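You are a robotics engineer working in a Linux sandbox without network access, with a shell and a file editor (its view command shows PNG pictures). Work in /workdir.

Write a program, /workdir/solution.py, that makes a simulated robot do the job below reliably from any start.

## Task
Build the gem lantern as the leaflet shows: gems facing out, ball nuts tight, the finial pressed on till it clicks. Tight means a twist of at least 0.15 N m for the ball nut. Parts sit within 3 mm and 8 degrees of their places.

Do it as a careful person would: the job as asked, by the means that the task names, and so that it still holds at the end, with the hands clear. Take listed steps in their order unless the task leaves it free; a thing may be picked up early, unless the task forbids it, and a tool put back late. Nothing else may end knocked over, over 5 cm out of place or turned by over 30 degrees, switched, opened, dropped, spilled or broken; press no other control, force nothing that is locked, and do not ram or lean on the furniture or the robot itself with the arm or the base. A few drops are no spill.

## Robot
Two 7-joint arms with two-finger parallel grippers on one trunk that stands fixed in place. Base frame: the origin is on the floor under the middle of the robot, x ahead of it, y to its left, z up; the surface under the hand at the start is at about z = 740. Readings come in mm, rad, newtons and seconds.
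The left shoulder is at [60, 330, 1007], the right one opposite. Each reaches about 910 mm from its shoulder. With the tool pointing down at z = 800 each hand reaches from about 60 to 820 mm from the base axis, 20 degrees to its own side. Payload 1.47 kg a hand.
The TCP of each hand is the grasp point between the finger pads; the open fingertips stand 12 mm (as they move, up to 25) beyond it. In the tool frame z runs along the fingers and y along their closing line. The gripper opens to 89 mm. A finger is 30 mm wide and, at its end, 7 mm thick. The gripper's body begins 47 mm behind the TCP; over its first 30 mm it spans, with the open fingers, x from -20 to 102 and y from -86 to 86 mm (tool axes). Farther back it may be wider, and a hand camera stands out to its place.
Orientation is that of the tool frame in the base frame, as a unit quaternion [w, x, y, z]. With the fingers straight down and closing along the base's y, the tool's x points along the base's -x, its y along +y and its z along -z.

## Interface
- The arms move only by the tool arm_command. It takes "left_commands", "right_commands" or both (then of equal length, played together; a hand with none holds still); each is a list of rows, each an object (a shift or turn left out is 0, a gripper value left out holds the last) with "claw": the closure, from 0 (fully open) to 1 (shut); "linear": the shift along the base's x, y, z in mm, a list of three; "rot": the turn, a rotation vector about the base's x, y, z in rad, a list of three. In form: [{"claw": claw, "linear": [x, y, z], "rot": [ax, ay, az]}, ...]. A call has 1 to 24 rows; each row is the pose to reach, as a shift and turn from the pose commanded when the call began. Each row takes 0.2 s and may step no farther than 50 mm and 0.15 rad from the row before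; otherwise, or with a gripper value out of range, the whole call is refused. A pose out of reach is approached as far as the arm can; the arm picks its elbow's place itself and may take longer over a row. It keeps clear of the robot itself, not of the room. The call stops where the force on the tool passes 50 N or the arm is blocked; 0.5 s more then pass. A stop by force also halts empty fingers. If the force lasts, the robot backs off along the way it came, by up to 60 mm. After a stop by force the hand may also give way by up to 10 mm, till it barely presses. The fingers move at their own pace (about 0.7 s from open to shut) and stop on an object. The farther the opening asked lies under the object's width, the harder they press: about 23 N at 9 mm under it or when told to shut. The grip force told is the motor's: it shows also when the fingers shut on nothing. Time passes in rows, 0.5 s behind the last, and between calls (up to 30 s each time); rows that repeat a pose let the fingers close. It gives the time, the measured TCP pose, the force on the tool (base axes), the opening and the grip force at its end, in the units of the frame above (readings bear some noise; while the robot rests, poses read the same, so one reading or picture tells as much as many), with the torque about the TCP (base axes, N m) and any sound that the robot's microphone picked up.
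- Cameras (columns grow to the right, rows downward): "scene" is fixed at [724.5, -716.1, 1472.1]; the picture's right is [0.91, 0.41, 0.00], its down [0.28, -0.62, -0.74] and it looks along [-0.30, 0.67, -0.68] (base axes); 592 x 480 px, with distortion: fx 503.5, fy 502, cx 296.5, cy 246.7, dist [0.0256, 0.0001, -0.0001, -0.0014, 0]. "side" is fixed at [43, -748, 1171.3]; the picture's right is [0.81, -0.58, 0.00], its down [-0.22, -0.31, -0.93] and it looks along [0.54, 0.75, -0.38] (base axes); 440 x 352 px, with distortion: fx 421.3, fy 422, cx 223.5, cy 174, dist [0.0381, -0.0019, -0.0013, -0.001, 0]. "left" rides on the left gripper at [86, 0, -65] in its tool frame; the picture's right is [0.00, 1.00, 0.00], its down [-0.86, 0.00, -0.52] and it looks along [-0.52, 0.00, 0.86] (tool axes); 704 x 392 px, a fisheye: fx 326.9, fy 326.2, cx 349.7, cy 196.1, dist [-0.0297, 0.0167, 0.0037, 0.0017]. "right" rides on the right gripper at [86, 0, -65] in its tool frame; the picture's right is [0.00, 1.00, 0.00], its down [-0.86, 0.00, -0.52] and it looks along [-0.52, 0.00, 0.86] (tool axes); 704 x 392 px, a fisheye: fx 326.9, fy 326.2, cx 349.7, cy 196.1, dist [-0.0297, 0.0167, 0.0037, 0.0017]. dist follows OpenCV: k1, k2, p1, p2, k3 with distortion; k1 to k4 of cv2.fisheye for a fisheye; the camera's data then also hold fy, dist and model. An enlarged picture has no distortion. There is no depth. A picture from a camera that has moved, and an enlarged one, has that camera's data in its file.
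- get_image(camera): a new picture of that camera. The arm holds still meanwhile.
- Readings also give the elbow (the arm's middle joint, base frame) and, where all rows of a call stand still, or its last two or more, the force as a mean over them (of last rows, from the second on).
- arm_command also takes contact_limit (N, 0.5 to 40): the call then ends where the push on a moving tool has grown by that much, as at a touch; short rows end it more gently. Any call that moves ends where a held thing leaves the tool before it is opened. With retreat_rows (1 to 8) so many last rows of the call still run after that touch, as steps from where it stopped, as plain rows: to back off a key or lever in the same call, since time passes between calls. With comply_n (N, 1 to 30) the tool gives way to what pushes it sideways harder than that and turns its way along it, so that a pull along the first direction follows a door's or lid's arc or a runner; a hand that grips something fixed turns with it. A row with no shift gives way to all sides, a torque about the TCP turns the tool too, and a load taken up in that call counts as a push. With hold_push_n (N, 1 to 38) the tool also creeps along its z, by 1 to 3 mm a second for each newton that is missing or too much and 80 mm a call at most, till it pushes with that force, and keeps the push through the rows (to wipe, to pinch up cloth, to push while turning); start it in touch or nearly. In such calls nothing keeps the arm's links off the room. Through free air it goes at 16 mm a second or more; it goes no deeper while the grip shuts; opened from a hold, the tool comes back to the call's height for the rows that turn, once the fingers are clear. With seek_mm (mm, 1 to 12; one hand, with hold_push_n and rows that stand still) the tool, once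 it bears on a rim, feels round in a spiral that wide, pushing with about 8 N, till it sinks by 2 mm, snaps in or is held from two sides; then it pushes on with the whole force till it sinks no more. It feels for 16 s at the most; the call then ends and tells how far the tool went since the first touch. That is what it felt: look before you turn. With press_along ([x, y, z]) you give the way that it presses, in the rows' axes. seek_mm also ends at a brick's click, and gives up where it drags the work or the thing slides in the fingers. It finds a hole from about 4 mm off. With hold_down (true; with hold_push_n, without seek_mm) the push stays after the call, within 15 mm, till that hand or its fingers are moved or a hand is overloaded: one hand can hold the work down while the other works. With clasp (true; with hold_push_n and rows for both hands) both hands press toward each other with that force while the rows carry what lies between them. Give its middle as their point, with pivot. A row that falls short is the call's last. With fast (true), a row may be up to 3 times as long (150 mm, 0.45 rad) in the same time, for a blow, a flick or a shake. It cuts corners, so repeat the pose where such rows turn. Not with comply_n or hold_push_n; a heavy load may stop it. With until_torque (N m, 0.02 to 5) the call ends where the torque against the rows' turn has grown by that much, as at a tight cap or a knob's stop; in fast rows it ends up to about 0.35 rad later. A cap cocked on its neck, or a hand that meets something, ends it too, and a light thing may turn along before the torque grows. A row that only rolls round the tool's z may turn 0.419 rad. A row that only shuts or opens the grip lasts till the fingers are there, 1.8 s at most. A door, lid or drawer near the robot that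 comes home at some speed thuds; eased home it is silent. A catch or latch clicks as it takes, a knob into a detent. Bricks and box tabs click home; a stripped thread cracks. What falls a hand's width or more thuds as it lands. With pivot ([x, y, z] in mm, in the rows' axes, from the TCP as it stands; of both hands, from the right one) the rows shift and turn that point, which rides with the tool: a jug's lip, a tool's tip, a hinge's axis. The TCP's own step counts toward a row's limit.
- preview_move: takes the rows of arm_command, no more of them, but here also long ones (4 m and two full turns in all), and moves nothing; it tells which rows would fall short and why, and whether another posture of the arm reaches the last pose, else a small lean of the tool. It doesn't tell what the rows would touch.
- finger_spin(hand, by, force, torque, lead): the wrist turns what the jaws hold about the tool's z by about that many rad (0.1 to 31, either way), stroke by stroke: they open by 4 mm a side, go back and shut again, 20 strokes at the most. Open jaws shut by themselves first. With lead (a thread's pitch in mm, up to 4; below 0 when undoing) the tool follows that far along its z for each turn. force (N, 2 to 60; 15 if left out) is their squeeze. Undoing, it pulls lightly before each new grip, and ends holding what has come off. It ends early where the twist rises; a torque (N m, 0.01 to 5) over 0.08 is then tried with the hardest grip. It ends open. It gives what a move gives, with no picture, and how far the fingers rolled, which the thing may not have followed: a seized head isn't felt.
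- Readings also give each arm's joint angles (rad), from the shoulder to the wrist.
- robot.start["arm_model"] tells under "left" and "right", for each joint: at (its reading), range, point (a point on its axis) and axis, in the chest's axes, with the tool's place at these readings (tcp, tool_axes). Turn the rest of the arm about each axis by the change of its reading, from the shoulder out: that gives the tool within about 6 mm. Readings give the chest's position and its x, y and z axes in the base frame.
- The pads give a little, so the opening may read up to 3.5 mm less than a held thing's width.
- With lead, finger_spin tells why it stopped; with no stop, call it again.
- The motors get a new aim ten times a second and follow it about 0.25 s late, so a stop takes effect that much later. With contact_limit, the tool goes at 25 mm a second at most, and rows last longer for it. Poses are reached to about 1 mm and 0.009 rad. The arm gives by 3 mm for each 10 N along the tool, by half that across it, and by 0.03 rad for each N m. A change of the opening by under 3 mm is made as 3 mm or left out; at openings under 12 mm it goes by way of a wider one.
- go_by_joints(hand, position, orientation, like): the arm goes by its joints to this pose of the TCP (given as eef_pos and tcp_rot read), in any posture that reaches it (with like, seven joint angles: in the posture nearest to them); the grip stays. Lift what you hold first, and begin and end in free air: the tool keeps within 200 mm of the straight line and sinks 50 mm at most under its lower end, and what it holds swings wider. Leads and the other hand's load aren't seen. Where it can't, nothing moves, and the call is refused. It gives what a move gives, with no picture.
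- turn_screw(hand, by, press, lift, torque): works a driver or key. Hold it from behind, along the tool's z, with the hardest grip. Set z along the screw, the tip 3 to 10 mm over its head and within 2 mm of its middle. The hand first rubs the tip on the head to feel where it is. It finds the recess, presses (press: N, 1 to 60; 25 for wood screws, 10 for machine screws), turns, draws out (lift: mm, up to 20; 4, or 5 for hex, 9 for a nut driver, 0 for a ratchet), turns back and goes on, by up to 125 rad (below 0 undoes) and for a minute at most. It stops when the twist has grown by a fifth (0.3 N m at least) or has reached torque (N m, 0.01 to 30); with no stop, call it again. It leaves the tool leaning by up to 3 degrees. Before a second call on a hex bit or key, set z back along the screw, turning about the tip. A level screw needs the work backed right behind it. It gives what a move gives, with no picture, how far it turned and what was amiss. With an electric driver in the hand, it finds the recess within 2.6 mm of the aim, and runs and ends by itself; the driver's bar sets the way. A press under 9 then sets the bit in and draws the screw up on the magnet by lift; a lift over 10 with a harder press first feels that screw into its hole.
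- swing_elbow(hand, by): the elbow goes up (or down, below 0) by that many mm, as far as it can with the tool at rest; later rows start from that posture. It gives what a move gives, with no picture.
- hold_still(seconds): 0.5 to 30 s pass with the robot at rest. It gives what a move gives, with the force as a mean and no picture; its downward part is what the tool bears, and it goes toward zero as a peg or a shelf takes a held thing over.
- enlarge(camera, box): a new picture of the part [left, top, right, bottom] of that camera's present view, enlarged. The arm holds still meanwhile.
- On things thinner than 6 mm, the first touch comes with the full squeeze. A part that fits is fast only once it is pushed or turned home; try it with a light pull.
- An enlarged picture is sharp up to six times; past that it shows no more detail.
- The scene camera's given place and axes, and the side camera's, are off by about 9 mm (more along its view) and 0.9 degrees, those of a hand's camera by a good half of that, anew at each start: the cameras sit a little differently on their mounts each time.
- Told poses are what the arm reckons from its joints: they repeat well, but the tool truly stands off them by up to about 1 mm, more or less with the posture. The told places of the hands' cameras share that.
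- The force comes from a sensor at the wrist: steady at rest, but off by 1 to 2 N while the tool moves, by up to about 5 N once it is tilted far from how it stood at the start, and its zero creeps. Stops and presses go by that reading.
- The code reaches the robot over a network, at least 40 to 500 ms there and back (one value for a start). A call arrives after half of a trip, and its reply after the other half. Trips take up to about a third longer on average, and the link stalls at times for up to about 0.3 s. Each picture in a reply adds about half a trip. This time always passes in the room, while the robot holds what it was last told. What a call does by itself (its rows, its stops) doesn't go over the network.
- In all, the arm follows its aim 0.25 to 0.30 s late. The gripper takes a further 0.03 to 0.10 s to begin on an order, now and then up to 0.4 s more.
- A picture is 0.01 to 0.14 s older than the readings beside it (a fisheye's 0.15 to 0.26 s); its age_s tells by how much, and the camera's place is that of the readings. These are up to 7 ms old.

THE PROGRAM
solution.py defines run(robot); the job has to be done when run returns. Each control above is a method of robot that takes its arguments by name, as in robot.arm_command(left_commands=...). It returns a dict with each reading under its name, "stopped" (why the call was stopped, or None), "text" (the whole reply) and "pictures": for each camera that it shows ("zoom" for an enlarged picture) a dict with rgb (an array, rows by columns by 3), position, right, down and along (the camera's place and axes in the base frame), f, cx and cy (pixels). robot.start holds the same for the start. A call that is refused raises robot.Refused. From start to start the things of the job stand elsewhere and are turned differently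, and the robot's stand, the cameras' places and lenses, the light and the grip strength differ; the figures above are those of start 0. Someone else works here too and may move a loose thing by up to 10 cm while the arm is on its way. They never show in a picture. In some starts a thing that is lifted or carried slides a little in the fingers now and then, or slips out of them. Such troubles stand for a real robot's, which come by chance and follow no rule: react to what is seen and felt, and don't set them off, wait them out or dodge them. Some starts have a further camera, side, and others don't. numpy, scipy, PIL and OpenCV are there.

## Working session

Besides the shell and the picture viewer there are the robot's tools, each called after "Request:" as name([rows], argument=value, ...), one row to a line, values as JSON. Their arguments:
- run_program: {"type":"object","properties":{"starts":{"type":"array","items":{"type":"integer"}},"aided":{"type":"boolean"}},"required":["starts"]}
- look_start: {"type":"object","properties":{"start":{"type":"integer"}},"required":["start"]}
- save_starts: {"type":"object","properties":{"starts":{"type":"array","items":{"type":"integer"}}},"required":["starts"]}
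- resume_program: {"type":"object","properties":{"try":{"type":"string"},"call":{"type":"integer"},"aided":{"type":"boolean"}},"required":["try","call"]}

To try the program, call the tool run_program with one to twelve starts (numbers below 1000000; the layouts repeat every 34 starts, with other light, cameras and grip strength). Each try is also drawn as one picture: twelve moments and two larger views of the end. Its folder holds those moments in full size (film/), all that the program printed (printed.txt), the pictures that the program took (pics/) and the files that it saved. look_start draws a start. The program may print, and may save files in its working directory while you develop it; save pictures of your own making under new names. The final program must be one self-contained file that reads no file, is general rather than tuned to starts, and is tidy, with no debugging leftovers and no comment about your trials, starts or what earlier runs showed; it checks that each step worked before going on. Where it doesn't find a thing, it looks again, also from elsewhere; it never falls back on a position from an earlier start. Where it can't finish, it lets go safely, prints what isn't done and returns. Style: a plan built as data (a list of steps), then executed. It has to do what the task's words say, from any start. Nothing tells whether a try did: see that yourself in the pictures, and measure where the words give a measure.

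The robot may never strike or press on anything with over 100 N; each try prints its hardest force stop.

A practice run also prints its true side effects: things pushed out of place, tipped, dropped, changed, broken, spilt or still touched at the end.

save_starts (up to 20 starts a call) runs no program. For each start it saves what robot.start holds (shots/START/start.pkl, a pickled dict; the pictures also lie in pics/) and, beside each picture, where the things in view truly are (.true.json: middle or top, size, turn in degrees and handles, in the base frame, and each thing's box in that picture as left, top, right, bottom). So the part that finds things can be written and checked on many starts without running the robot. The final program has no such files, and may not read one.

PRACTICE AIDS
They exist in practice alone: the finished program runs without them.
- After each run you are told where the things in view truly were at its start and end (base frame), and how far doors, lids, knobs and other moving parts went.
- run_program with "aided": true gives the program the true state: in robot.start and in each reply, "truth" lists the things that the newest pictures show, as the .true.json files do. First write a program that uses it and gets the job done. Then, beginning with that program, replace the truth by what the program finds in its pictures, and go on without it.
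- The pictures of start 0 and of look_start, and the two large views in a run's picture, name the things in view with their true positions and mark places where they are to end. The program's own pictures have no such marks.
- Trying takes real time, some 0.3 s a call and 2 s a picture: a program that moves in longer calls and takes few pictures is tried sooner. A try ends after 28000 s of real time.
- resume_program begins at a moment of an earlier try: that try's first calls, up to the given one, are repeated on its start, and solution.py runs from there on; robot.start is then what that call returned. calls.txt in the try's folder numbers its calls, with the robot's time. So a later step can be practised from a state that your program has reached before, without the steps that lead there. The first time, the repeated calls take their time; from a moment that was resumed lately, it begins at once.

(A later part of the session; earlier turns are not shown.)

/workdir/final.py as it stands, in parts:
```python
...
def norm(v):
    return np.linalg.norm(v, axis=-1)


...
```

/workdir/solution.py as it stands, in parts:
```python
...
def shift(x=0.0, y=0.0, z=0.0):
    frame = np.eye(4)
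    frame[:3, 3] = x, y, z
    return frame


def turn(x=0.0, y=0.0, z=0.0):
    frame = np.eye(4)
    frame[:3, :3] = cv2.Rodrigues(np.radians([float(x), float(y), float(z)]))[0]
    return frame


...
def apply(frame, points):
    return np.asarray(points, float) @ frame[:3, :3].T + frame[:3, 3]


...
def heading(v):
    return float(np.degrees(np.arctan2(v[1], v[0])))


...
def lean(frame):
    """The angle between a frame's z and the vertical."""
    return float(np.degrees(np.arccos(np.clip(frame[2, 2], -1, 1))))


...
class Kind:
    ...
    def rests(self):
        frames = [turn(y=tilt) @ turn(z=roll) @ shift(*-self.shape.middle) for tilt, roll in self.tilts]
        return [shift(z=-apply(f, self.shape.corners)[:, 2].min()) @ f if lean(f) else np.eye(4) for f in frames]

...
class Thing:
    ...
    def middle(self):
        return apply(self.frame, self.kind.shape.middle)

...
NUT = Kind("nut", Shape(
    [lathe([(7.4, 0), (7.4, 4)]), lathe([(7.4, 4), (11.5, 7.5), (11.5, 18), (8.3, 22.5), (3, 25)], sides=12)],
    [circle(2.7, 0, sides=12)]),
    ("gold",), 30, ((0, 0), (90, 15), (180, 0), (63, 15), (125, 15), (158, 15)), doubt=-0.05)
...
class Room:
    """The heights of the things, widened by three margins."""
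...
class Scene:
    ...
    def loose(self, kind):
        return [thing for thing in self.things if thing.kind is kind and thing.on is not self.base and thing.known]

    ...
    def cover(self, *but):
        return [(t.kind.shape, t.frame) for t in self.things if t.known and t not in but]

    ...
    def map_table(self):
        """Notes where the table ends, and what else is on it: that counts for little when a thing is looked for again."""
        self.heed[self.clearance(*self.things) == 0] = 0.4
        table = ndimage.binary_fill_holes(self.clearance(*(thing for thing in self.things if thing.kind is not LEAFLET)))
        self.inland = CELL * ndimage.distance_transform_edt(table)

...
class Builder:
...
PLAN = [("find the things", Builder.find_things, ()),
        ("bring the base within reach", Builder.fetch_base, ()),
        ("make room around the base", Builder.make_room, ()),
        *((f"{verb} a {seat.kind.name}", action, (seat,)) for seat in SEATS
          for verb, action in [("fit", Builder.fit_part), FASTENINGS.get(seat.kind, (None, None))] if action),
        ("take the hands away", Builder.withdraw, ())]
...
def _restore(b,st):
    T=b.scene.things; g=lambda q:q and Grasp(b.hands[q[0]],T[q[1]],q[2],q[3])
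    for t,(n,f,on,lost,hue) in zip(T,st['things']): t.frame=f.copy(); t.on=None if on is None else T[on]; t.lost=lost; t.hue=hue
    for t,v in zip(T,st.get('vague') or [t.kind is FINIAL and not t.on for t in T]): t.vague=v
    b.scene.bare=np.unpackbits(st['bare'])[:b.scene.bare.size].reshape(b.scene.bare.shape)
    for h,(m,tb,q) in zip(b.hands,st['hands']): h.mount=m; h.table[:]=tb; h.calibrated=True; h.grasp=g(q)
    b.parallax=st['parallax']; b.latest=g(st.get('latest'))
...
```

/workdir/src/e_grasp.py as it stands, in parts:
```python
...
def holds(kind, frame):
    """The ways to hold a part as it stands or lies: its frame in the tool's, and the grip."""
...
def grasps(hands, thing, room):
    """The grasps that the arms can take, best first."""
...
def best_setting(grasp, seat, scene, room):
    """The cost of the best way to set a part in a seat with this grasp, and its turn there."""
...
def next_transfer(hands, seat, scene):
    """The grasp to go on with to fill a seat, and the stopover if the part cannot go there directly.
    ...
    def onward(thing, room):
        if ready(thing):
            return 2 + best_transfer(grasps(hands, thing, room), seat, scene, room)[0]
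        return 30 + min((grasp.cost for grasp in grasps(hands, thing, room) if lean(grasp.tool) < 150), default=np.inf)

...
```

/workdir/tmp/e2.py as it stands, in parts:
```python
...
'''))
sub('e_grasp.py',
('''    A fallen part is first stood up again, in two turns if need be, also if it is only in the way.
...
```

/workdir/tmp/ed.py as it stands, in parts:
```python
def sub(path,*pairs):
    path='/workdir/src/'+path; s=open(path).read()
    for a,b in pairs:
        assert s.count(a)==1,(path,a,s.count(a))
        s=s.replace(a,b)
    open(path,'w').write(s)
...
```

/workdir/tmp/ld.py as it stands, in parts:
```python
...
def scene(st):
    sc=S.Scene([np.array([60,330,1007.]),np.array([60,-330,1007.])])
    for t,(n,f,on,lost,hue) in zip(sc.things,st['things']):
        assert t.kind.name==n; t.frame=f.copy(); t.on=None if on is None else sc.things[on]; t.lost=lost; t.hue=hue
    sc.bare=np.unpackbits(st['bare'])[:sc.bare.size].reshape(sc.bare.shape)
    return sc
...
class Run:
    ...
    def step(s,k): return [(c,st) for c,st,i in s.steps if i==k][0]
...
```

View /workdir/tmp/m.png

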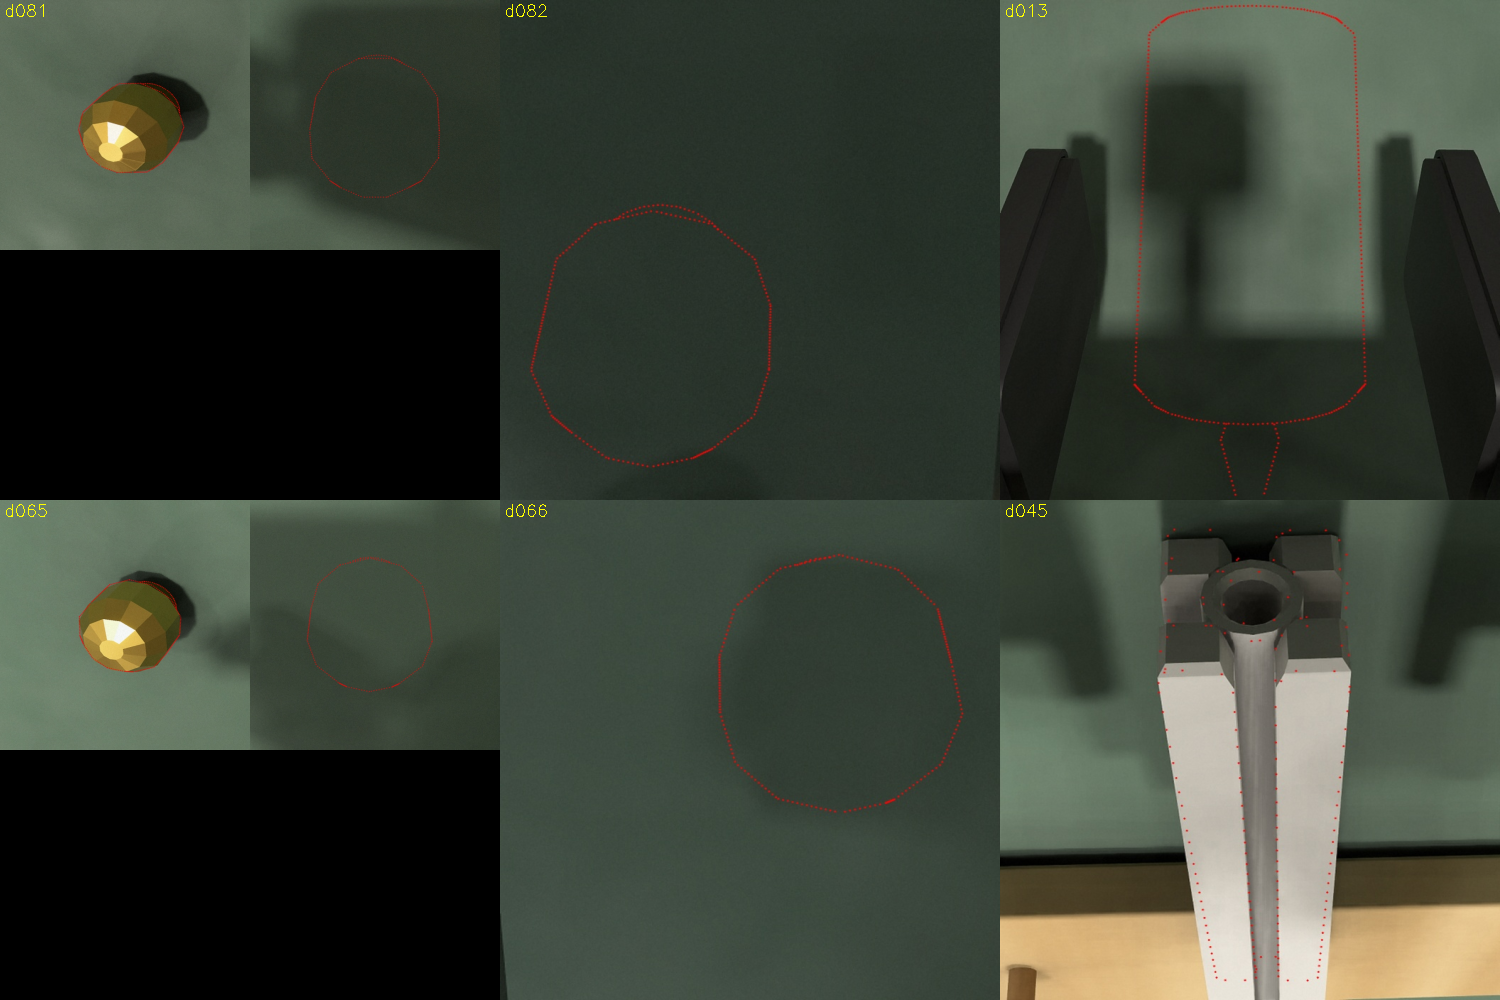

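```bash
cd /workdir/tmp; cat > t10.py <<'EOF'
from ld import *
import time
np.set_printoptions(precision=0,suppress=True)
R=Run('041_start490'); start=R.log[0][2]
class Rob: pass
Rob.start={**start,'pictures':{c:dict(p,rgb=np.zeros(p['rgb'],np.uint8)) for c,p in start['pictures'].items()}}
b=S.Builder(Rob()); S._restore(b,R.step(1)[1]); b.scene.map_table()
S._restore(b,R.step(20)[1]); seat=S.PLAN[20][2][0]; nut=b.scene.loose(S.NUT)[0]
for rest,x,y,yaw in [(1,438,-8,90),(1,438,-8,270),(5,569,-193,0),(2,569,-193,0),(1,780,-300,0),(1,780,-300,180),(3,450,-250,135)]:
    nut.frame=S.shift(x,y,740)@S.turn(z=yaw)@S.NUT.rests[rest]; out=[]; t0=time.time()
    for _ in range(5):
        g,stop=S.next_transfer(b.hands,seat,b.scene)
        if not g or not stop: out.append('done' if g else 'NONE'); break
        _,spin=S.best_setting(g,stop,b.scene,S.Room(b.scene.cover(nut)))
        f=stop.frame@S.turn(z=spin); nut.frame=S.shift(z=740-S.apply(f,S.NUT.shape.corners)[:,2].min())@f
        out.append((g.hand.name[0],round(180-S.lean(g.tool)),nut.middle[:2].round().tolist(),round(S.lean(f)),round(S.heading(f[:3,2]))))
    print(rest,x,y,yaw,out,round(time.time()-t0),flush=True)
EOF
cd ..; ./mk.sh; cd tmp; cp ../solution.py old_solution.py; timeout 250 python3 t10.py | head -2
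cat > e4.py <<'EOF'
from ed import sub
sub('e_grasp.py',('''        return 30 + min((grasp.cost for grasp in grasps(hands, thing, room) if lean(grasp.tool) < 150), default=np.inf)''',
'''        righting = (grasp for grasp in grasps(hands, thing, room) if lean(grasp.in_hand) > 130)
        return 30 + min((grasp.cost for grasp in righting), default=np.inf)'''))
EOF
python3 e4.py; cd ..; ./mk.sh; cd tmp; echo new; python3 t10.py
```

```text
1 438 -8 90 [('l', 0, [424.0, -94.0], 90, 90), ('r', 45, [430.0, 2.0], 0, 0), 'done'] 10
1 438 -8 270 [('r', 35, [480.0, -86.0], 0, 0), 'done'] 10
new
1 438 -8 90 [('l', 0, [520.0, -36.0], 90, 180), ('r', 35, [442.0, -78.0], 0, 0), 'done'] 11
1 438 -8 270 [('r', 35, [480.0, -86.0], 0, 0), 'done'] 8
5 569 -193 0 ['NONE'] 0
2 569 -193 0 [('r', 35, [432.0, -66.0], 90, 180), ('r', 35, [518.0, -76.0], 0, 0), 'done'] 14
1 780 -300 0 [('r', 15, [432.0, -66.0], 90, 0), ('r', 45, [504.0, -16.0], 0, 0), 'done'] 11
1 780 -300 180 [('r', 35, [432.0, -66.0], 0, 0), 'done'] 8
3 450 -250 135 [('l', 8, [432.0, 6.0], 0, 0), 'done'] 9Traceback (most recent call last):
  File "/workdir/tmp/t10.py", line 17, in <module>
    print(rest,x,y,yaw,out,round(time.time()-t0),flush=True)
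    ~~~~~^^^^^^^^^^^^^^^^^^^^^^^^^^^^^^^^^^^^^^^^^^^^^^^^^^^
BrokenPipeError: [Errno 32] Broken pipe
Exception ignored on flushing sys.stdout:
BrokenPipeError: [Errno 32] Broken pipe
```

```bash
cd /workdir; ls; wc -l src/*.py; cat src/e_grasp.py
```

```text
al.py
calls.py
dbg.py
dn.py
fake.py
final.py
jj.py
mk.sh
mkfinal.py
mont.py
nt.sh
pics
replay.py
res.py
runs
shots
slips.py
solution.py
sp.py
src
st.py
start0
tmp
tr.py
   327 src/a_geom.py
   156 src/b_parts.py
   240 src/c_hand.py
   346 src/d_scene.py
    58 src/devlib.py
    37 src/e1.py
    32 src/e2.py
    24 src/e3.py
    22 src/e4.py
    10 src/e5.py
    14 src/e6.py
    12 src/e7.py
    12 src/e8.py
   198 src/e_grasp.py
   594 src/f_build.py
    47 src/g_plan.py
    28 src/x_drop.py
    19 src/x_slip.py
    14 src/y_note.py
    44 src/z_rec.py
  2234 total


# ---------------------------------------------------------------- choosing grasps

PITCHES = (0, 15, 30, 45, 55, -15, -35, -45)
CROWDING = {0: np.inf, 2: 3.0, 6: 0.7, 14: 0.0}
WRIST = np.vstack([circle(radius, z) for radius in (80, 120) for z in (-225, -290)])


@dataclass
class Grasp:
    hand: Hand
    thing: Thing
    in_hand: np.ndarray
    width: float
    other_end: bool = False         # a part with like ends is to stand on what was its head
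    cost: float = 0.0
    taken_at: np.ndarray = None

    @property
    def tool(self):
        return self.thing.frame @ (OTHER_END[self.thing.kind] if self.other_end else np.eye(4)) @ inverse(self.in_hand)

    @property
    def opening(self):
        return min(self.width + 16, FULL_OPENING)

    def rise(self, tool):
        """How far the open hand has to rise from this frame to be well clear of the thing."""
        tips = apply(tool, jaws(round(self.opening)).corners)[:, 2].min()
        return apply(tool @ self.in_hand, self.thing.kind.shape.corners)[:, 2].max() + 25 - tips

    @property
    def above(self):
        return self.hand.raised(self.tool, self.rise(self.tool))


def strain(hand, tool, rise):
    """How ill the arm can take a pose and rise from it; infinite if it cannot."""
    reach = min(hand.reach_left(tool) - 3, hand.reach_left(shift(z=rise) @ tool))
    if reach < 7 or lean(tool) < 120:
        return np.inf
    twist = abs(hand.winding(tool) - 180)
    cost = 5 * np.exp(-reach / 20) + 2 * (twist / 148) ** 4 + (180 - lean(tool)) / 15
    return cost + sum(8 for balk in hand.balks if gap(tool, balk) < 200) if twist < 148 else np.inf


def crowding(room, tool, openings):
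    """How near the hand comes to things. The wrist may stand out to any side, which matters once the tool leans."""
    cost = CROWDING[room.around(apply(tool, np.vstack([gripper(round(w)).skin for w in openings])))]
    return cost + 6 * (lean(tool) < 160 and not room.around(apply(tool, WRIST)))


def holds(kind, frame):
    """The ways to hold a part as it stands or lies: its frame in the tool's, and the grip."""
    upright, lowest = lean(frame) < 10, apply(frame, kind.shape.corners)[:, 2].min()
    for grip in GRIPS[kind]:
        point = apply(frame, [0, grip.off_middle, grip.height])
        room_below = grip.height - grip.floor if upright else np.clip(point[2] - lowest - 1.2, 0.8, 12)
        for way, pitch, off_centre in itertools.product(grip.ways, PITCHES, (12.5,) if upright else (12.5, 6)):
            closing = frame[:3, :3] @ unit(way)
            if abs(closing[2]) < (0.35 if grip.width > 70 else 0.12):
                level = turn(z=heading(closing) - 90) @ turn(x=np.degrees(np.arcsin(closing[2])))
                sine, cosine = np.sin(np.radians(pitch)), np.cos(np.radians(pitch))
                depth = (room_below - abs(sine) * (15.25 - abs(off_centre * sine))) / cosine
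                tool = shift(*point) @ level @ turn(y=pitch) @ DOWN @ shift(off_centre * sine, 0, depth - fingertip(grip.width))
                x, _, z = apply(inverse(tool) @ frame, kind.shape.corners).T
                if (depth > 1.5 or kind is PANE) and not np.any((z < -44) & (np.abs(x) < 30)):
                    yield inverse(tool) @ frame, grip


def grasps(hands, thing, room):
    """The grasps that the arms can take, best first."""
    found, kind = [], thing.kind
    ends = [thing.frame] + ([thing.frame @ OTHER_END[kind]] if kind in OTHER_END and lean(thing.frame) > 60 else [])
    for other_end, frame in enumerate(ends):
        for (in_hand, grip), hand in itertools.product(holds(kind, frame), hands):
            grasp = Grasp(hand, thing, in_hand, grip.width, bool(other_end))
            grasp.cost = strain(hand, grasp.tool, grasp.rise(grasp.tool))
            if grasp.cost < np.inf:
                grasp.cost += crowding(room, grasp.tool, (grip.width, grasp.opening))
            if grasp.cost < np.inf:
                found.append(grasp)
    return sorted(found, key=lambda grasp: grasp.cost)


def best_setting(grasp, seat, scene, room):
    """The cost of the best way to set a part in a seat with this grasp, and its turn there."""
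    hand, best, winding = grasp.hand, (np.inf, 0), grasp.hand.winding(grasp.tool)
    for spin in seat.spins:
        tool = scene.place(seat) @ turn(z=spin) @ inverse(grasp.in_hand)
        cost = strain(hand, tool, max(seat.hover, grasp.rise(tool) - 8)) if lean(tool) >= 120 else np.inf
        if cost < best[0]:
            cost += abs(hand.winding(tool) - winding) / 400
            cost += 0.6 * (1 - hand.side * tool[1, 0] + 0.3 * hand.side * tool[1, 2]) if seat.host else 0
        if cost < best[0]:
            best = min(best, (cost + crowding(room, tool, (grasp.width, grasp.width + 10)), spin))
    return best


def best_transfer(options, seat, scene, room):
    """Of these grasps, the one that takes its thing straight to a seat best, after its cost."""
    best = (np.inf, None)
    for grasp in options:
        if grasp.cost < best[0]:
            cost = grasp.cost + best_setting(grasp, seat, scene, room)[0]
            if cost < best[0]:
                best = (cost, grasp)
    return best


def stopovers(thing, scene):
    """Seats on the bare table, in each way that a thing can rest there; a pane stands in the rack's free slots."""
    kind = thing.kind
    yield from scene.free_slots(thing)
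    rests = kind.rests[-1:] if kind is FINIAL else [r for r in kind.rests[:2] if not (thing.upright and lean(r))]
    radius = norm(kind.shape.corners[:, :2]).max() if thing.upright else kind.shape.radius
    for spot, rest in itertools.product(itertools.islice(scene.free_spots(radius + 5), 4), rests):
        for yaw in (0, 90, 180, 270) if lean(rest) else (0,):
            yield Seat(kind, shift(*spot, TABLE + (6 if lean(rest) else 2)) @ turn(z=yaw) @ rest, host=None)


def best_stopover(options, scene, room, onward, limit=np.inf):
    """The best of these grasps to take their thing to a stopover, and the stopover, after the cost.

    onward gives the cost of going on with the thing as it stands there. Together they stay under limit.
    """
    best = (limit, None, None)
    for stopover in stopovers(options[0].thing, scene) if options else ():
        cost, grasp = best_transfer(options, stopover, scene, room)
        if cost < best[0]:
            cost += onward(Thing(stopover.kind, scene.place(stopover), hue=grasp.thing.hue))
        if cost < best[0]:
            best = (cost, grasp, stopover)
    return best


def best_drag(hands, thing, scene):
    """The hand, the tool's first frame and the step to slide a thing toward the open table, with the fingers near shut."""
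    room, clearance = Room(scene.cover(thing)), scene.clearance(thing)
    skin, half = apply(thing.frame, thing.kind.shape.skin), np.ptp(thing.corners[:, 2]) / 2

    def worth(step):
        way = skin + np.arange(1, 0, -15 / norm(step))[:, None, None] * step
        caught = (way[..., 2] + 6 < room.maps[0][cells(way)]).mean(1)
        there = thing.middle + step
        return min(clearance[cells(there)], 90) - 0.25 * norm(there[:2] - MIDDLE) - 0.1 * norm(step) - 900 * caught.max()

    for step in sorted(np.vstack([circle(length, 0) for length in (50, 90, 140)]), key=worth, reverse=True)[:30]:
        along, options = step / norm(step), []
        if thing.kind is PANE:
            spots = [thing.middle, *apply(thing.frame, [[x, 0, z] for x in (-24, 24) for z in (16, 47, 79)])]
        else:
            spots = [thing.middle - 14 * along + aside * unit(heading(step) + 90) for aside in (0, -7, 7)]
        for spot, hand, yaw, pitch in itertools.product(spots, hands, range(0, 360, 20), PITCHES):
            tool = tool_frame(spot, yaw, pitch) @ shift(15 * np.sign(pitch), 0, -fingertip(8))
            cost = (norm(spot - thing.middle) - (spot - thing.middle) @ along) / 15
            for frame in (shift(*part * step) @ tool for part in (0, 1, 0.67, 0.33)):
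                cost += strain(hand, frame, half + 25) / 4 if cost < np.inf else 0
                cost += crowding(room, frame, [8]) / 4 if cost < np.inf else 0
            options.append((cost, hand, tool))
        cost, hand, tool = min(options, key=lambda entry: entry[0])
        note("drag", thing.kind.name, thing.middle, step, worth(step), cost, hand.name, 180 - lean(tool), tool[:3, 3])
        if cost < np.inf:
            return hand, tool, step
    raise Trouble(f"the {thing.kind.name} lies out of reach")


def next_transfer(hands, seat, scene):
    """The grasp to go on with to fill a seat, and the stopover if the part cannot go there directly.

    A fallen part is first stood up again, in two turns if need be, also if it is only in the way.
    A nut on the lantern may lean any way there, so it goes by way of the table.
    """
    def ready(thing):
        return thing.hue == seat.hue and (thing.upright or thing.kind is FINIAL) and not (thing.kind is NUT and thing.aloft)

    def onward(thing, room):
        if ready(thing):
            return 2 + best_transfer(grasps(hands, thing, room), seat, scene, room)[0]
        righting = (grasp for grasp in grasps(hands, thing, room) if lean(grasp.in_hand) > 130)
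        return 30 + min((grasp.cost for grasp in righting), default=np.inf)

    held, choices = [hand.grasp for hand in hands if hand.grasp], []
    things = [thing for thing in scene.loose(seat.kind) if thing.hue == seat.hue or not thing.upright]
    astray = [thing for thing in things if norm((thing.frame - scene.place(seat))[:3, 3]) < 20]
    for thing in [held[0].thing] if held else astray or things:
        room = Room(scene.cover(thing))
        choices.append((held or grasps(hands, thing, room), room, ready(thing)))
    best = min(((*best_transfer(options, seat, scene, room), None) for options, room, direct in choices if direct),
               key=lambda entry: entry[0], default=(np.inf, None, None))
    if best[0] > (13 if seat.kind is FINIAL else 8):
        for options, room, _ in choices:
            found = best_stopover(options, scene, room, functools.partial(onward, room=room), best[0])
            best = found if found[1] else best
    note("plan", seat.kind.name, best[0], best[1] and (best[1].hand.name, best[1].width, round(180 - lean(best[1].tool))),
         best[2] and (scene.place(best[2])[:2, 3].round(), round(lean(best[2].frame))))
    return best[1:]
```

```bash
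cd /workdir; cat tmp/t10.py; cat mk.sh; cat mkfinal.py
```

```text
from ld import *
import time
np.set_printoptions(precision=0,suppress=True)
R=Run('041_start490'); start=R.log[0][2]
class Rob: pass
Rob.start={**start,'pictures':{c:dict(p,rgb=np.zeros(p['rgb'],np.uint8)) for c,p in start['pictures'].items()}}
b=S.Builder(Rob()); S._restore(b,R.step(1)[1]); b.scene.map_table()
S._restore(b,R.step(20)[1]); seat=S.PLAN[20][2][0]; nut=b.scene.loose(S.NUT)[0]
for rest,x,y,yaw in [(1,438,-8,90),(1,438,-8,270),(5,569,-193,0),(2,569,-193,0),(1,780,-300,0),(1,780,-300,180),(3,450,-250,135)]:
    nut.frame=S.shift(x,y,740)@S.turn(z=yaw)@S.NUT.rests[rest]; out=[]; t0=time.time()
    for _ in range(5):
        g,stop=S.next_transfer(b.hands,seat,b.scene)
        if not g or not stop: out.append('done' if g else 'NONE'); break
        _,spin=S.best_setting(g,stop,b.scene,S.Room(b.scene.cover(nut)))
        f=stop.frame@S.turn(z=spin); nut.frame=S.shift(z=740-S.apply(f,S.NUT.shape.corners)[:,2].min())@f
        out.append((g.hand.name[0],round(180-S.lean(g.tool)),nut.middle[:2].round().tolist(),round(S.lean(f)),round(S.heading(f[:3,2]))))
    print(rest,x,y,yaw,out,round(time.time()-t0),flush=True)
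#!/bin/bash
cd /workdir; cat src/{a_geom,b_parts,c_hand,d_scene,e_grasp,f_build,g_plan,y_note,z_rec}.py > solution.py; python3 -c "compile(open('solution.py').read(),'s','exec')"
"""src/a..g without note()/debug() statements -> final.py"""
import ast,re
text=''.join(open(f'/workdir/src/{n}.py').read() for n in 'a_geom b_parts c_hand d_scene e_grasp f_build g_plan'.split())
def dev(s):
    if isinstance(s,ast.Expr) and isinstance(s.value,ast.Call) and getattr(s.value.func,'id','') in ('note','debug'): return True
    return isinstance(s,ast.If) and not s.orelse and all(map(dev,s.body))
drop=set()
for s in ast.walk(ast.parse(text)):
    if dev(s): drop|=set(range(s.lineno,s.end_lineno+1))
text=''.join(l for i,l in enumerate(text.splitlines(True),1) if i not in drop)
text=re.sub(r'\n{4,}','\n\n\n',text)
assert not re.search(r'\b(note|debug)\(',text); ast.parse(text)
open('/workdir/final.py','w').write(text); print(len(text.splitlines()),'lines; longest',max(map(len,text.splitlines())))
```

```bash
cd /workdir; cat src/b_parts.py; cat > tmp/t11.py <<'E'
from ld import *
import time
np.set_printoptions(precision=0,suppress=True)
R=Run('041_start490'); start=R.log[0][2]
class Rob: pass
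Rob.start={**start,'pictures':{c:dict(p,rgb=np.zeros(p['rgb'],np.uint8)) for c,p in start['pictures'].items()}}
b=S.Builder(Rob()); S._restore(b,R.step(1)[1]); b.scene.map_table()
S._restore(b,R.step(20)[1]); seat=S.PLAN[20][2][0]; nut=b.scene.loose(S.NUT)[0]
print([round(S.lean(r)) for r in S.NUT.rests])
for rest in range(len(S.NUT.rests)):
    nut.frame=S.shift(569,-193,740)@S.NUT.rests[rest]
    hs=list(S.holds(S.NUT,nut.frame)); room=S.Room(b.scene.cover(nut))
    gs=S.grasps(b.hands,nut,room)
    print(rest,round(S.lean(nut.frame)),len(hs),len(gs),max([round(S.lean(g.in_hand)) for g in gs],default=None))
E
cd tmp; python3 t11.py
```

```text
# ---------------------------------------------------------------- parts

TABLE = 740.0
RODS = [(44, 44), (-44, 44), (-44, -44), (44, -44)]
SLOTS = (-72, -24, 24, 72)
HUES = {"table": (0, 0), "white": (0.2, 0.07), "gold": (0.35, -0.58), "wood": (0.34, -0.17),
        "pink": (0.8, 0.48), "teal": (-0.35, 0.12)}


@dataclass(eq=False)
class Kind:
    """A sort of part. Its frame stands at the middle of its foot."""
    name: str
    shape: Shape
    hues: tuple
    period: float = 0.0             # the turn about its z that makes it look the same; 0 if round
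    tilts: tuple = ((0, 0),)        # tilt and roll of each way it may rest on the table, the usual first
    shade: float = 0.25
    doubt: float = 0.06             # the share of its outline that it takes more to see it upside down than upright

    def rests(self):
        frames = [turn(y=tilt) @ turn(z=roll) @ shift(*-self.shape.middle) for tilt, roll in self.tilts]
        return [shift(z=-apply(f, self.shape.corners)[:, 2].min()) @ f if lean(f) else np.eye(4) for f in frames]

    @property
    def lies(self):
        """Its rests, each turned in steps about the vertical."""
        return np.array([turn(z=yaw) @ rest for rest in self.rests for yaw in range(0, 360, 45 if lean(rest) % 180 else 360)])


@dataclass(eq=False)
class Thing:
    kind: Kind
    frame: np.ndarray
    on: "Thing" = None              # the rack or the base that carries it
    lost: bool = False              # then the frame is only where it was last
    vague: bool = False             # it may have fallen over, and has not been seen from close by since
    hue: str = None

    @property
    def known(self):
        return not self.lost and (self.on is None or self.on.known)

    @property
    def upright(self):
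        return lean(self.frame) < 10

    @property
    def aloft(self):
        return self.corners[:, 2].min() > TABLE + 50

    @property
    def middle(self):
        return apply(self.frame, self.kind.shape.middle)

    @property
    def corners(self):
        return apply(self.frame, self.kind.shape.corners)


def post_shape():
    levels = ((0, 2, 9), (98.1, 2, 9), (100, 3.2, 8.2))
    bars = [Convex([(a * u, b * v, z) for z, *sides in levels for u in sides for v in sides])
            for a in (-1, 1) for b in (-1, 1)]
    return Shape([*bars, lathe([(5, 0), (5, 100)], sides=12)], [circle(3.2, 100, sides=12)])


def pane_shape():
    """The gems stand on the pane's +y face."""
    gem = apply(turn(x=-90), np.vstack([circle(5.1, 1.5, sides=8), circle(3, 4.5, sides=8)]))
    gems = [Convex(gem + [11.3 * i, 0, 47.5 + 12.3 * k], creases=False)
            for i in range(-2, 3) for k in range(-2, 3) if abs(i) + abs(k) <= 2]
    return Shape([block([-38.3, 38.3], [-1.5, 1.5], [0, 95]), *gems])


BASE = Kind("base", Shape(
    [block([-61, 61], [-61, 61], [2.5, 18])]
    + [lathe([(2.3, 18), (2.3, 127.4), (1.5, 128.3)], x, y, 12, creases=False) for x, y in RODS],
    [square(9.5, 18, x, y) for x, y in RODS] + [circle(23.4, 23), circle(25.7, 23)]), ("white",), 90, shade=0.5)
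TOP = Kind("top", Shape(
    [block([-57, 57], [-57, 57], [0, 5]), lathe([(28.1, 5), (28.1, 19)])],
    [circle(3.3, 5, x, y, 12) for x, y in RODS] + [circle(23.9, 19)]), ("white",), 90, shade=0.5)
HOLDER = Kind("holder", Shape([lathe([(22, 0), (22, 32)])], [circle(19.3, 32)]),
              ("gold",), 0, ((0, 0), (90, 0), (180, 0)), doubt=0.12)
CANDLE = Kind("candle", Shape(
    [lathe([(16, 0), (18, 2), (18, 56), (16, 58)]), lathe([(2, 58), (4.5, 65), (0.7, 77)], sides=12)]),
    ("white",), 0, ((0, 0), (90, 0)), 0.5)
POST = Kind("post", post_shape(), ("white",), 90, ((0, 0), (90, 0)), 0.8)
PANE = Kind("pane", pane_shape(), ("pink", "teal"), 360, ((90, 90), (90, 270)))
GEMS = Shape(PANE.shape.solids[1:])
NUT = Kind("nut", Shape(
    [lathe([(7.4, 0), (7.4, 4)]), lathe([(7.4, 4), (11.5, 7.5), (11.5, 18), (8.3, 22.5), (3, 25)], sides=12)],
    [circle(2.7, 0, sides=12)]),
    ("gold",), 30, ((0, 0), (90, 15), (180, 0), (63, 15), (125, 15), (158, 15)), doubt=-0.05)
DOME = Kind("dome", Shape(
    [lathe([(23.3, 0), (23.3, 6)]), lathe([(27, 6), (28, 14.5), (26, 22.5), (20, 29), (11, 33.5), (3, 35)]),
     lathe([(2.5, 35), (2.5, 42), (1.8, 43)], sides=12)]), ("gold",), 0, ((0, 0), (90, 0), (142, 0)))
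FINIAL = Kind("finial", Shape(
    [lathe([(7.3, 0), (7.3, 9)], sides=8, phase=22.5),
     lathe([(7.3, 9), (10.3, 13), (10.3, 22), (0.7, 37)], sides=8, phase=22.5)]), ("pink",), 45, ((90, 22.5), (90, 0)))
POST_RACK = Kind("post rack", Shape([block([-30, 30], [-100, 100], [0, 12])]), ("wood",), 180)
PANE_RACK = Kind("pane rack", Shape(
    [block([-45.5, 45.5], [-91.2, 91.2], [0, 18])],
    [np.array([(-45.5, y + side, 18), (45.5, y + side, 18)]) for y in SLOTS for side in (-2, 2)]),
    ("wood", "pink", "teal"), 180)
LEAFLET = Kind("leaflet", Shape([Convex([(x + 0.577 * z, y, z + 5.6) for x in (0, 2) for y in (-210, 210)
                                         for z in (0, 264)])]), ("white",), 360, shade=0.5)
RACKED = {POST_RACK: (POST, [shift(0, y, 12) for y in (-78, -26, 26, 78)]),
          PANE_RACK: (PANE, [shift(0, y, 6) for y in SLOTS])}
OTHER_END = {POST: shift(z=100) @ turn(y=180), PANE: shift(z=95) @ turn(y=180)}
STOCK = [LEAFLET, POST_RACK, PANE_RACK, TOP, BASE, DOME, HOLDER, CANDLE, FINIAL, NUT, NUT, NUT, NUT]


@dataclass
class Grip:
    """Where the pads take a part, how far down the fingers may reach, and the way they close."""
    height: float
    floor: float
    width: float
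    ways: tuple = tuple(range(0, 360, 15))
    off_middle: float = 0.0


SQUARELY = (0, 90, 180, 270)
GRIPS = {BASE: [Grip(21.5, 19.5, 51.4, SQUARELY)], TOP: [Grip(13, 6.5, 56.2)], HOLDER: [Grip(19, 8, 44)],
         CANDLE: [Grip(43, 31.5, 36)], POST: [Grip(74, 62, 18, SQUARELY)],
         PANE: [Grip(66, 54, 6, (90, 270), 1.5), Grip(58, 46, 76.6, (0, 180)), Grip(40, 28, 76.6, (0, 180))],
         NUT: [Grip(13, 3, 22.4)], DOME: [Grip(15, 8, 56)],
         FINIAL: [Grip(17.5, 9, 20, tuple(np.arange(0, 360, 22.5)))]}


@dataclass
class Seat:
    """A part's place on a host or the table. It enters its mates depth above there, and is clear at hover."""
    kind: Kind
    frame: np.ndarray
    depth: float = 0.0
    hover: float = 25.0
    mates: tuple = ()
    hue: str = None
    host: Kind = BASE
    slack: float = 3.0              # it may be let go this far above its place

    @property
    def spins(self):
        """The turns about its own axis that leave the part as good in this seat."""
        if self.kind is BASE:
            return [0]
        return range(0, 360, self.kind.period if self.kind.period > 30 else 15)


RACK_SEATS = [Seat(PANE, slot @ turn(z=yaw), 12, 40, (PANE_RACK,), host=PANE_RACK)
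              for slot in RACKED[PANE_RACK][1] for yaw in (0, 180)]
[0, 90, 180, 63, 125, 158]
0 0 192 14 180
1 90 32 0 None
2 180 384 29 55
3 63 32 0 None
4 125 32 0 None
5 158 96 0 None
```

```bash
cd /workdir/tmp; cat >> t11.py <<'E'
print([(t.kind.name,t.middle.round().tolist()) for t in b.scene.things if np.linalg.norm(t.middle[:2]-[569,-193])<200])
for x,y in [(438,-8),(450,-250),(700,-100)]:
  for rest in range(len(S.NUT.rests)):
    for yaw in (0,90,180,270):
        nut.frame=S.shift(x,y,740)@S.turn(z=yaw)@S.NUT.rests[rest]
        room=S.Room(b.scene.cover(nut)); gs=S.grasps(b.hands,nut,room)
        print((x,y),rest,yaw,len(gs),max([round(S.lean(g.in_hand)) for g in gs],default=None),end=' | ')
    print()
E
python3 t11.py
```

```text
[0, 90, 180, 63, 125, 158]
0 0 192 14 180
1 90 32 0 None
2 180 384 29 55
3 63 32 0 None
4 125 32 0 None
5 158 96 0 None
[('dome', [587.0, -234.0, 762.0]), ('finial', [666.0, -78.0, 750.0]), ('nut', [569.0, -193.0, 753.0])]
(438, -8) 0 0 262 180 | (438, -8) 0 90 262 180 | (438, -8) 0 180 262 180 | (438, -8) 0 270 262 180 | 
(438, -8) 1 0 64 145 | (438, -8) 1 90 36 105 | (438, -8) 1 180 64 145 | (438, -8) 1 270 36 145 | 
(438, -8) 2 0 522 55 | (438, -8) 2 90 522 55 | (438, -8) 2 180 522 55 | (438, -8) 2 270 522 55 | 
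(438, -8) 3 0 64 172 | (438, -8) 3 90 36 132 | (438, -8) 3 180 64 172 | (438, -8) 3 270 36 172 | 
(438, -8) 4 0 64 110 | (438, -8) 4 90 36 70 | (438, -8) 4 180 64 110 | (438, -8) 4 270 36 110 | 
(438, -8) 5 0 160 77 | (438, -8) 5 90 114 51 | (438, -8) 5 180 160 77 | (438, -8) 5 270 114 77 | 
(450, -250) 0 0 240 180 | (450, -250) 0 90 240 180 | (450, -250) 0 180 240 180 | (450, -250) 0 270 240 180 | 
(450, -250) 1 0 24 105 | (450, -250) 1 90 50 145 | (450, -250) 1 180 24 145 | (450, -250) 1 270 50 145 | 
(450, -250) 2 0 478 55 | (450, -250) 2 90 478 55 | (450, -250) 2 180 478 55 | (450, -250) 2 270 478 55 | 
(450, -250) 3 0 24 132 | (450, -250) 3 90 50 172 | (450, -250) 3 180 24 172 | (450, -250) 3 270 50 172 | 
(450, -250) 4 0 24 70 | (450, -250) 4 90 50 110 | (450, -250) 4 180 24 110 | (450, -250) 4 270 50 110 | 
(450, -250) 5 0 76 66 | (450, -250) 5 90 138 77 | (450, -250) 5 180 76 77 | (450, -250) 5 270 142 77 | 
(700, -100) 0 0 104 180 | (700, -100) 0 90 104 180 | (700, -100) 0 180 104 180 | (700, -100) 0 270 104 180 | 
(700, -100) 1 0 16 75 | (700, -100) 1 90 14 145 | (700, -100) 1 180 15 145 | (700, -100) 1 270 17 145 | 
(700, -100) 2 0 190 55 | (700, -100) 2 90 190 55 | (700, -100) 2 180 190 55 | (700, -100) 2 270 190 55 | 
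(700, -100) 3 0 18 102 | (700, -100) 3 90 15 172 | (700, -100) 3 180 17 172 | (700, -100) 3 270 18 172 | 
(700, -100) 4 0 18 40 | (700, -100) 4 90 16 110 | (700, -100) 4 180 17 110 | (700, -100) 4 270 16 110 | 
(700, -100) 5 0 44 34 | (700, -100) 5 90 59 77 | (700, -100) 5 180 50 77 | (700, -100) 5 270 44 77 | 
```

```bash
cd /workdir; python3 mkfinal.py && cp final.py solution.py && cp -r src tmp/src_042 && md5sum solution.py
```

```text
1879 lines; longest 128
0a814408b089d7110b1fe547eef922b5  solution.py
```

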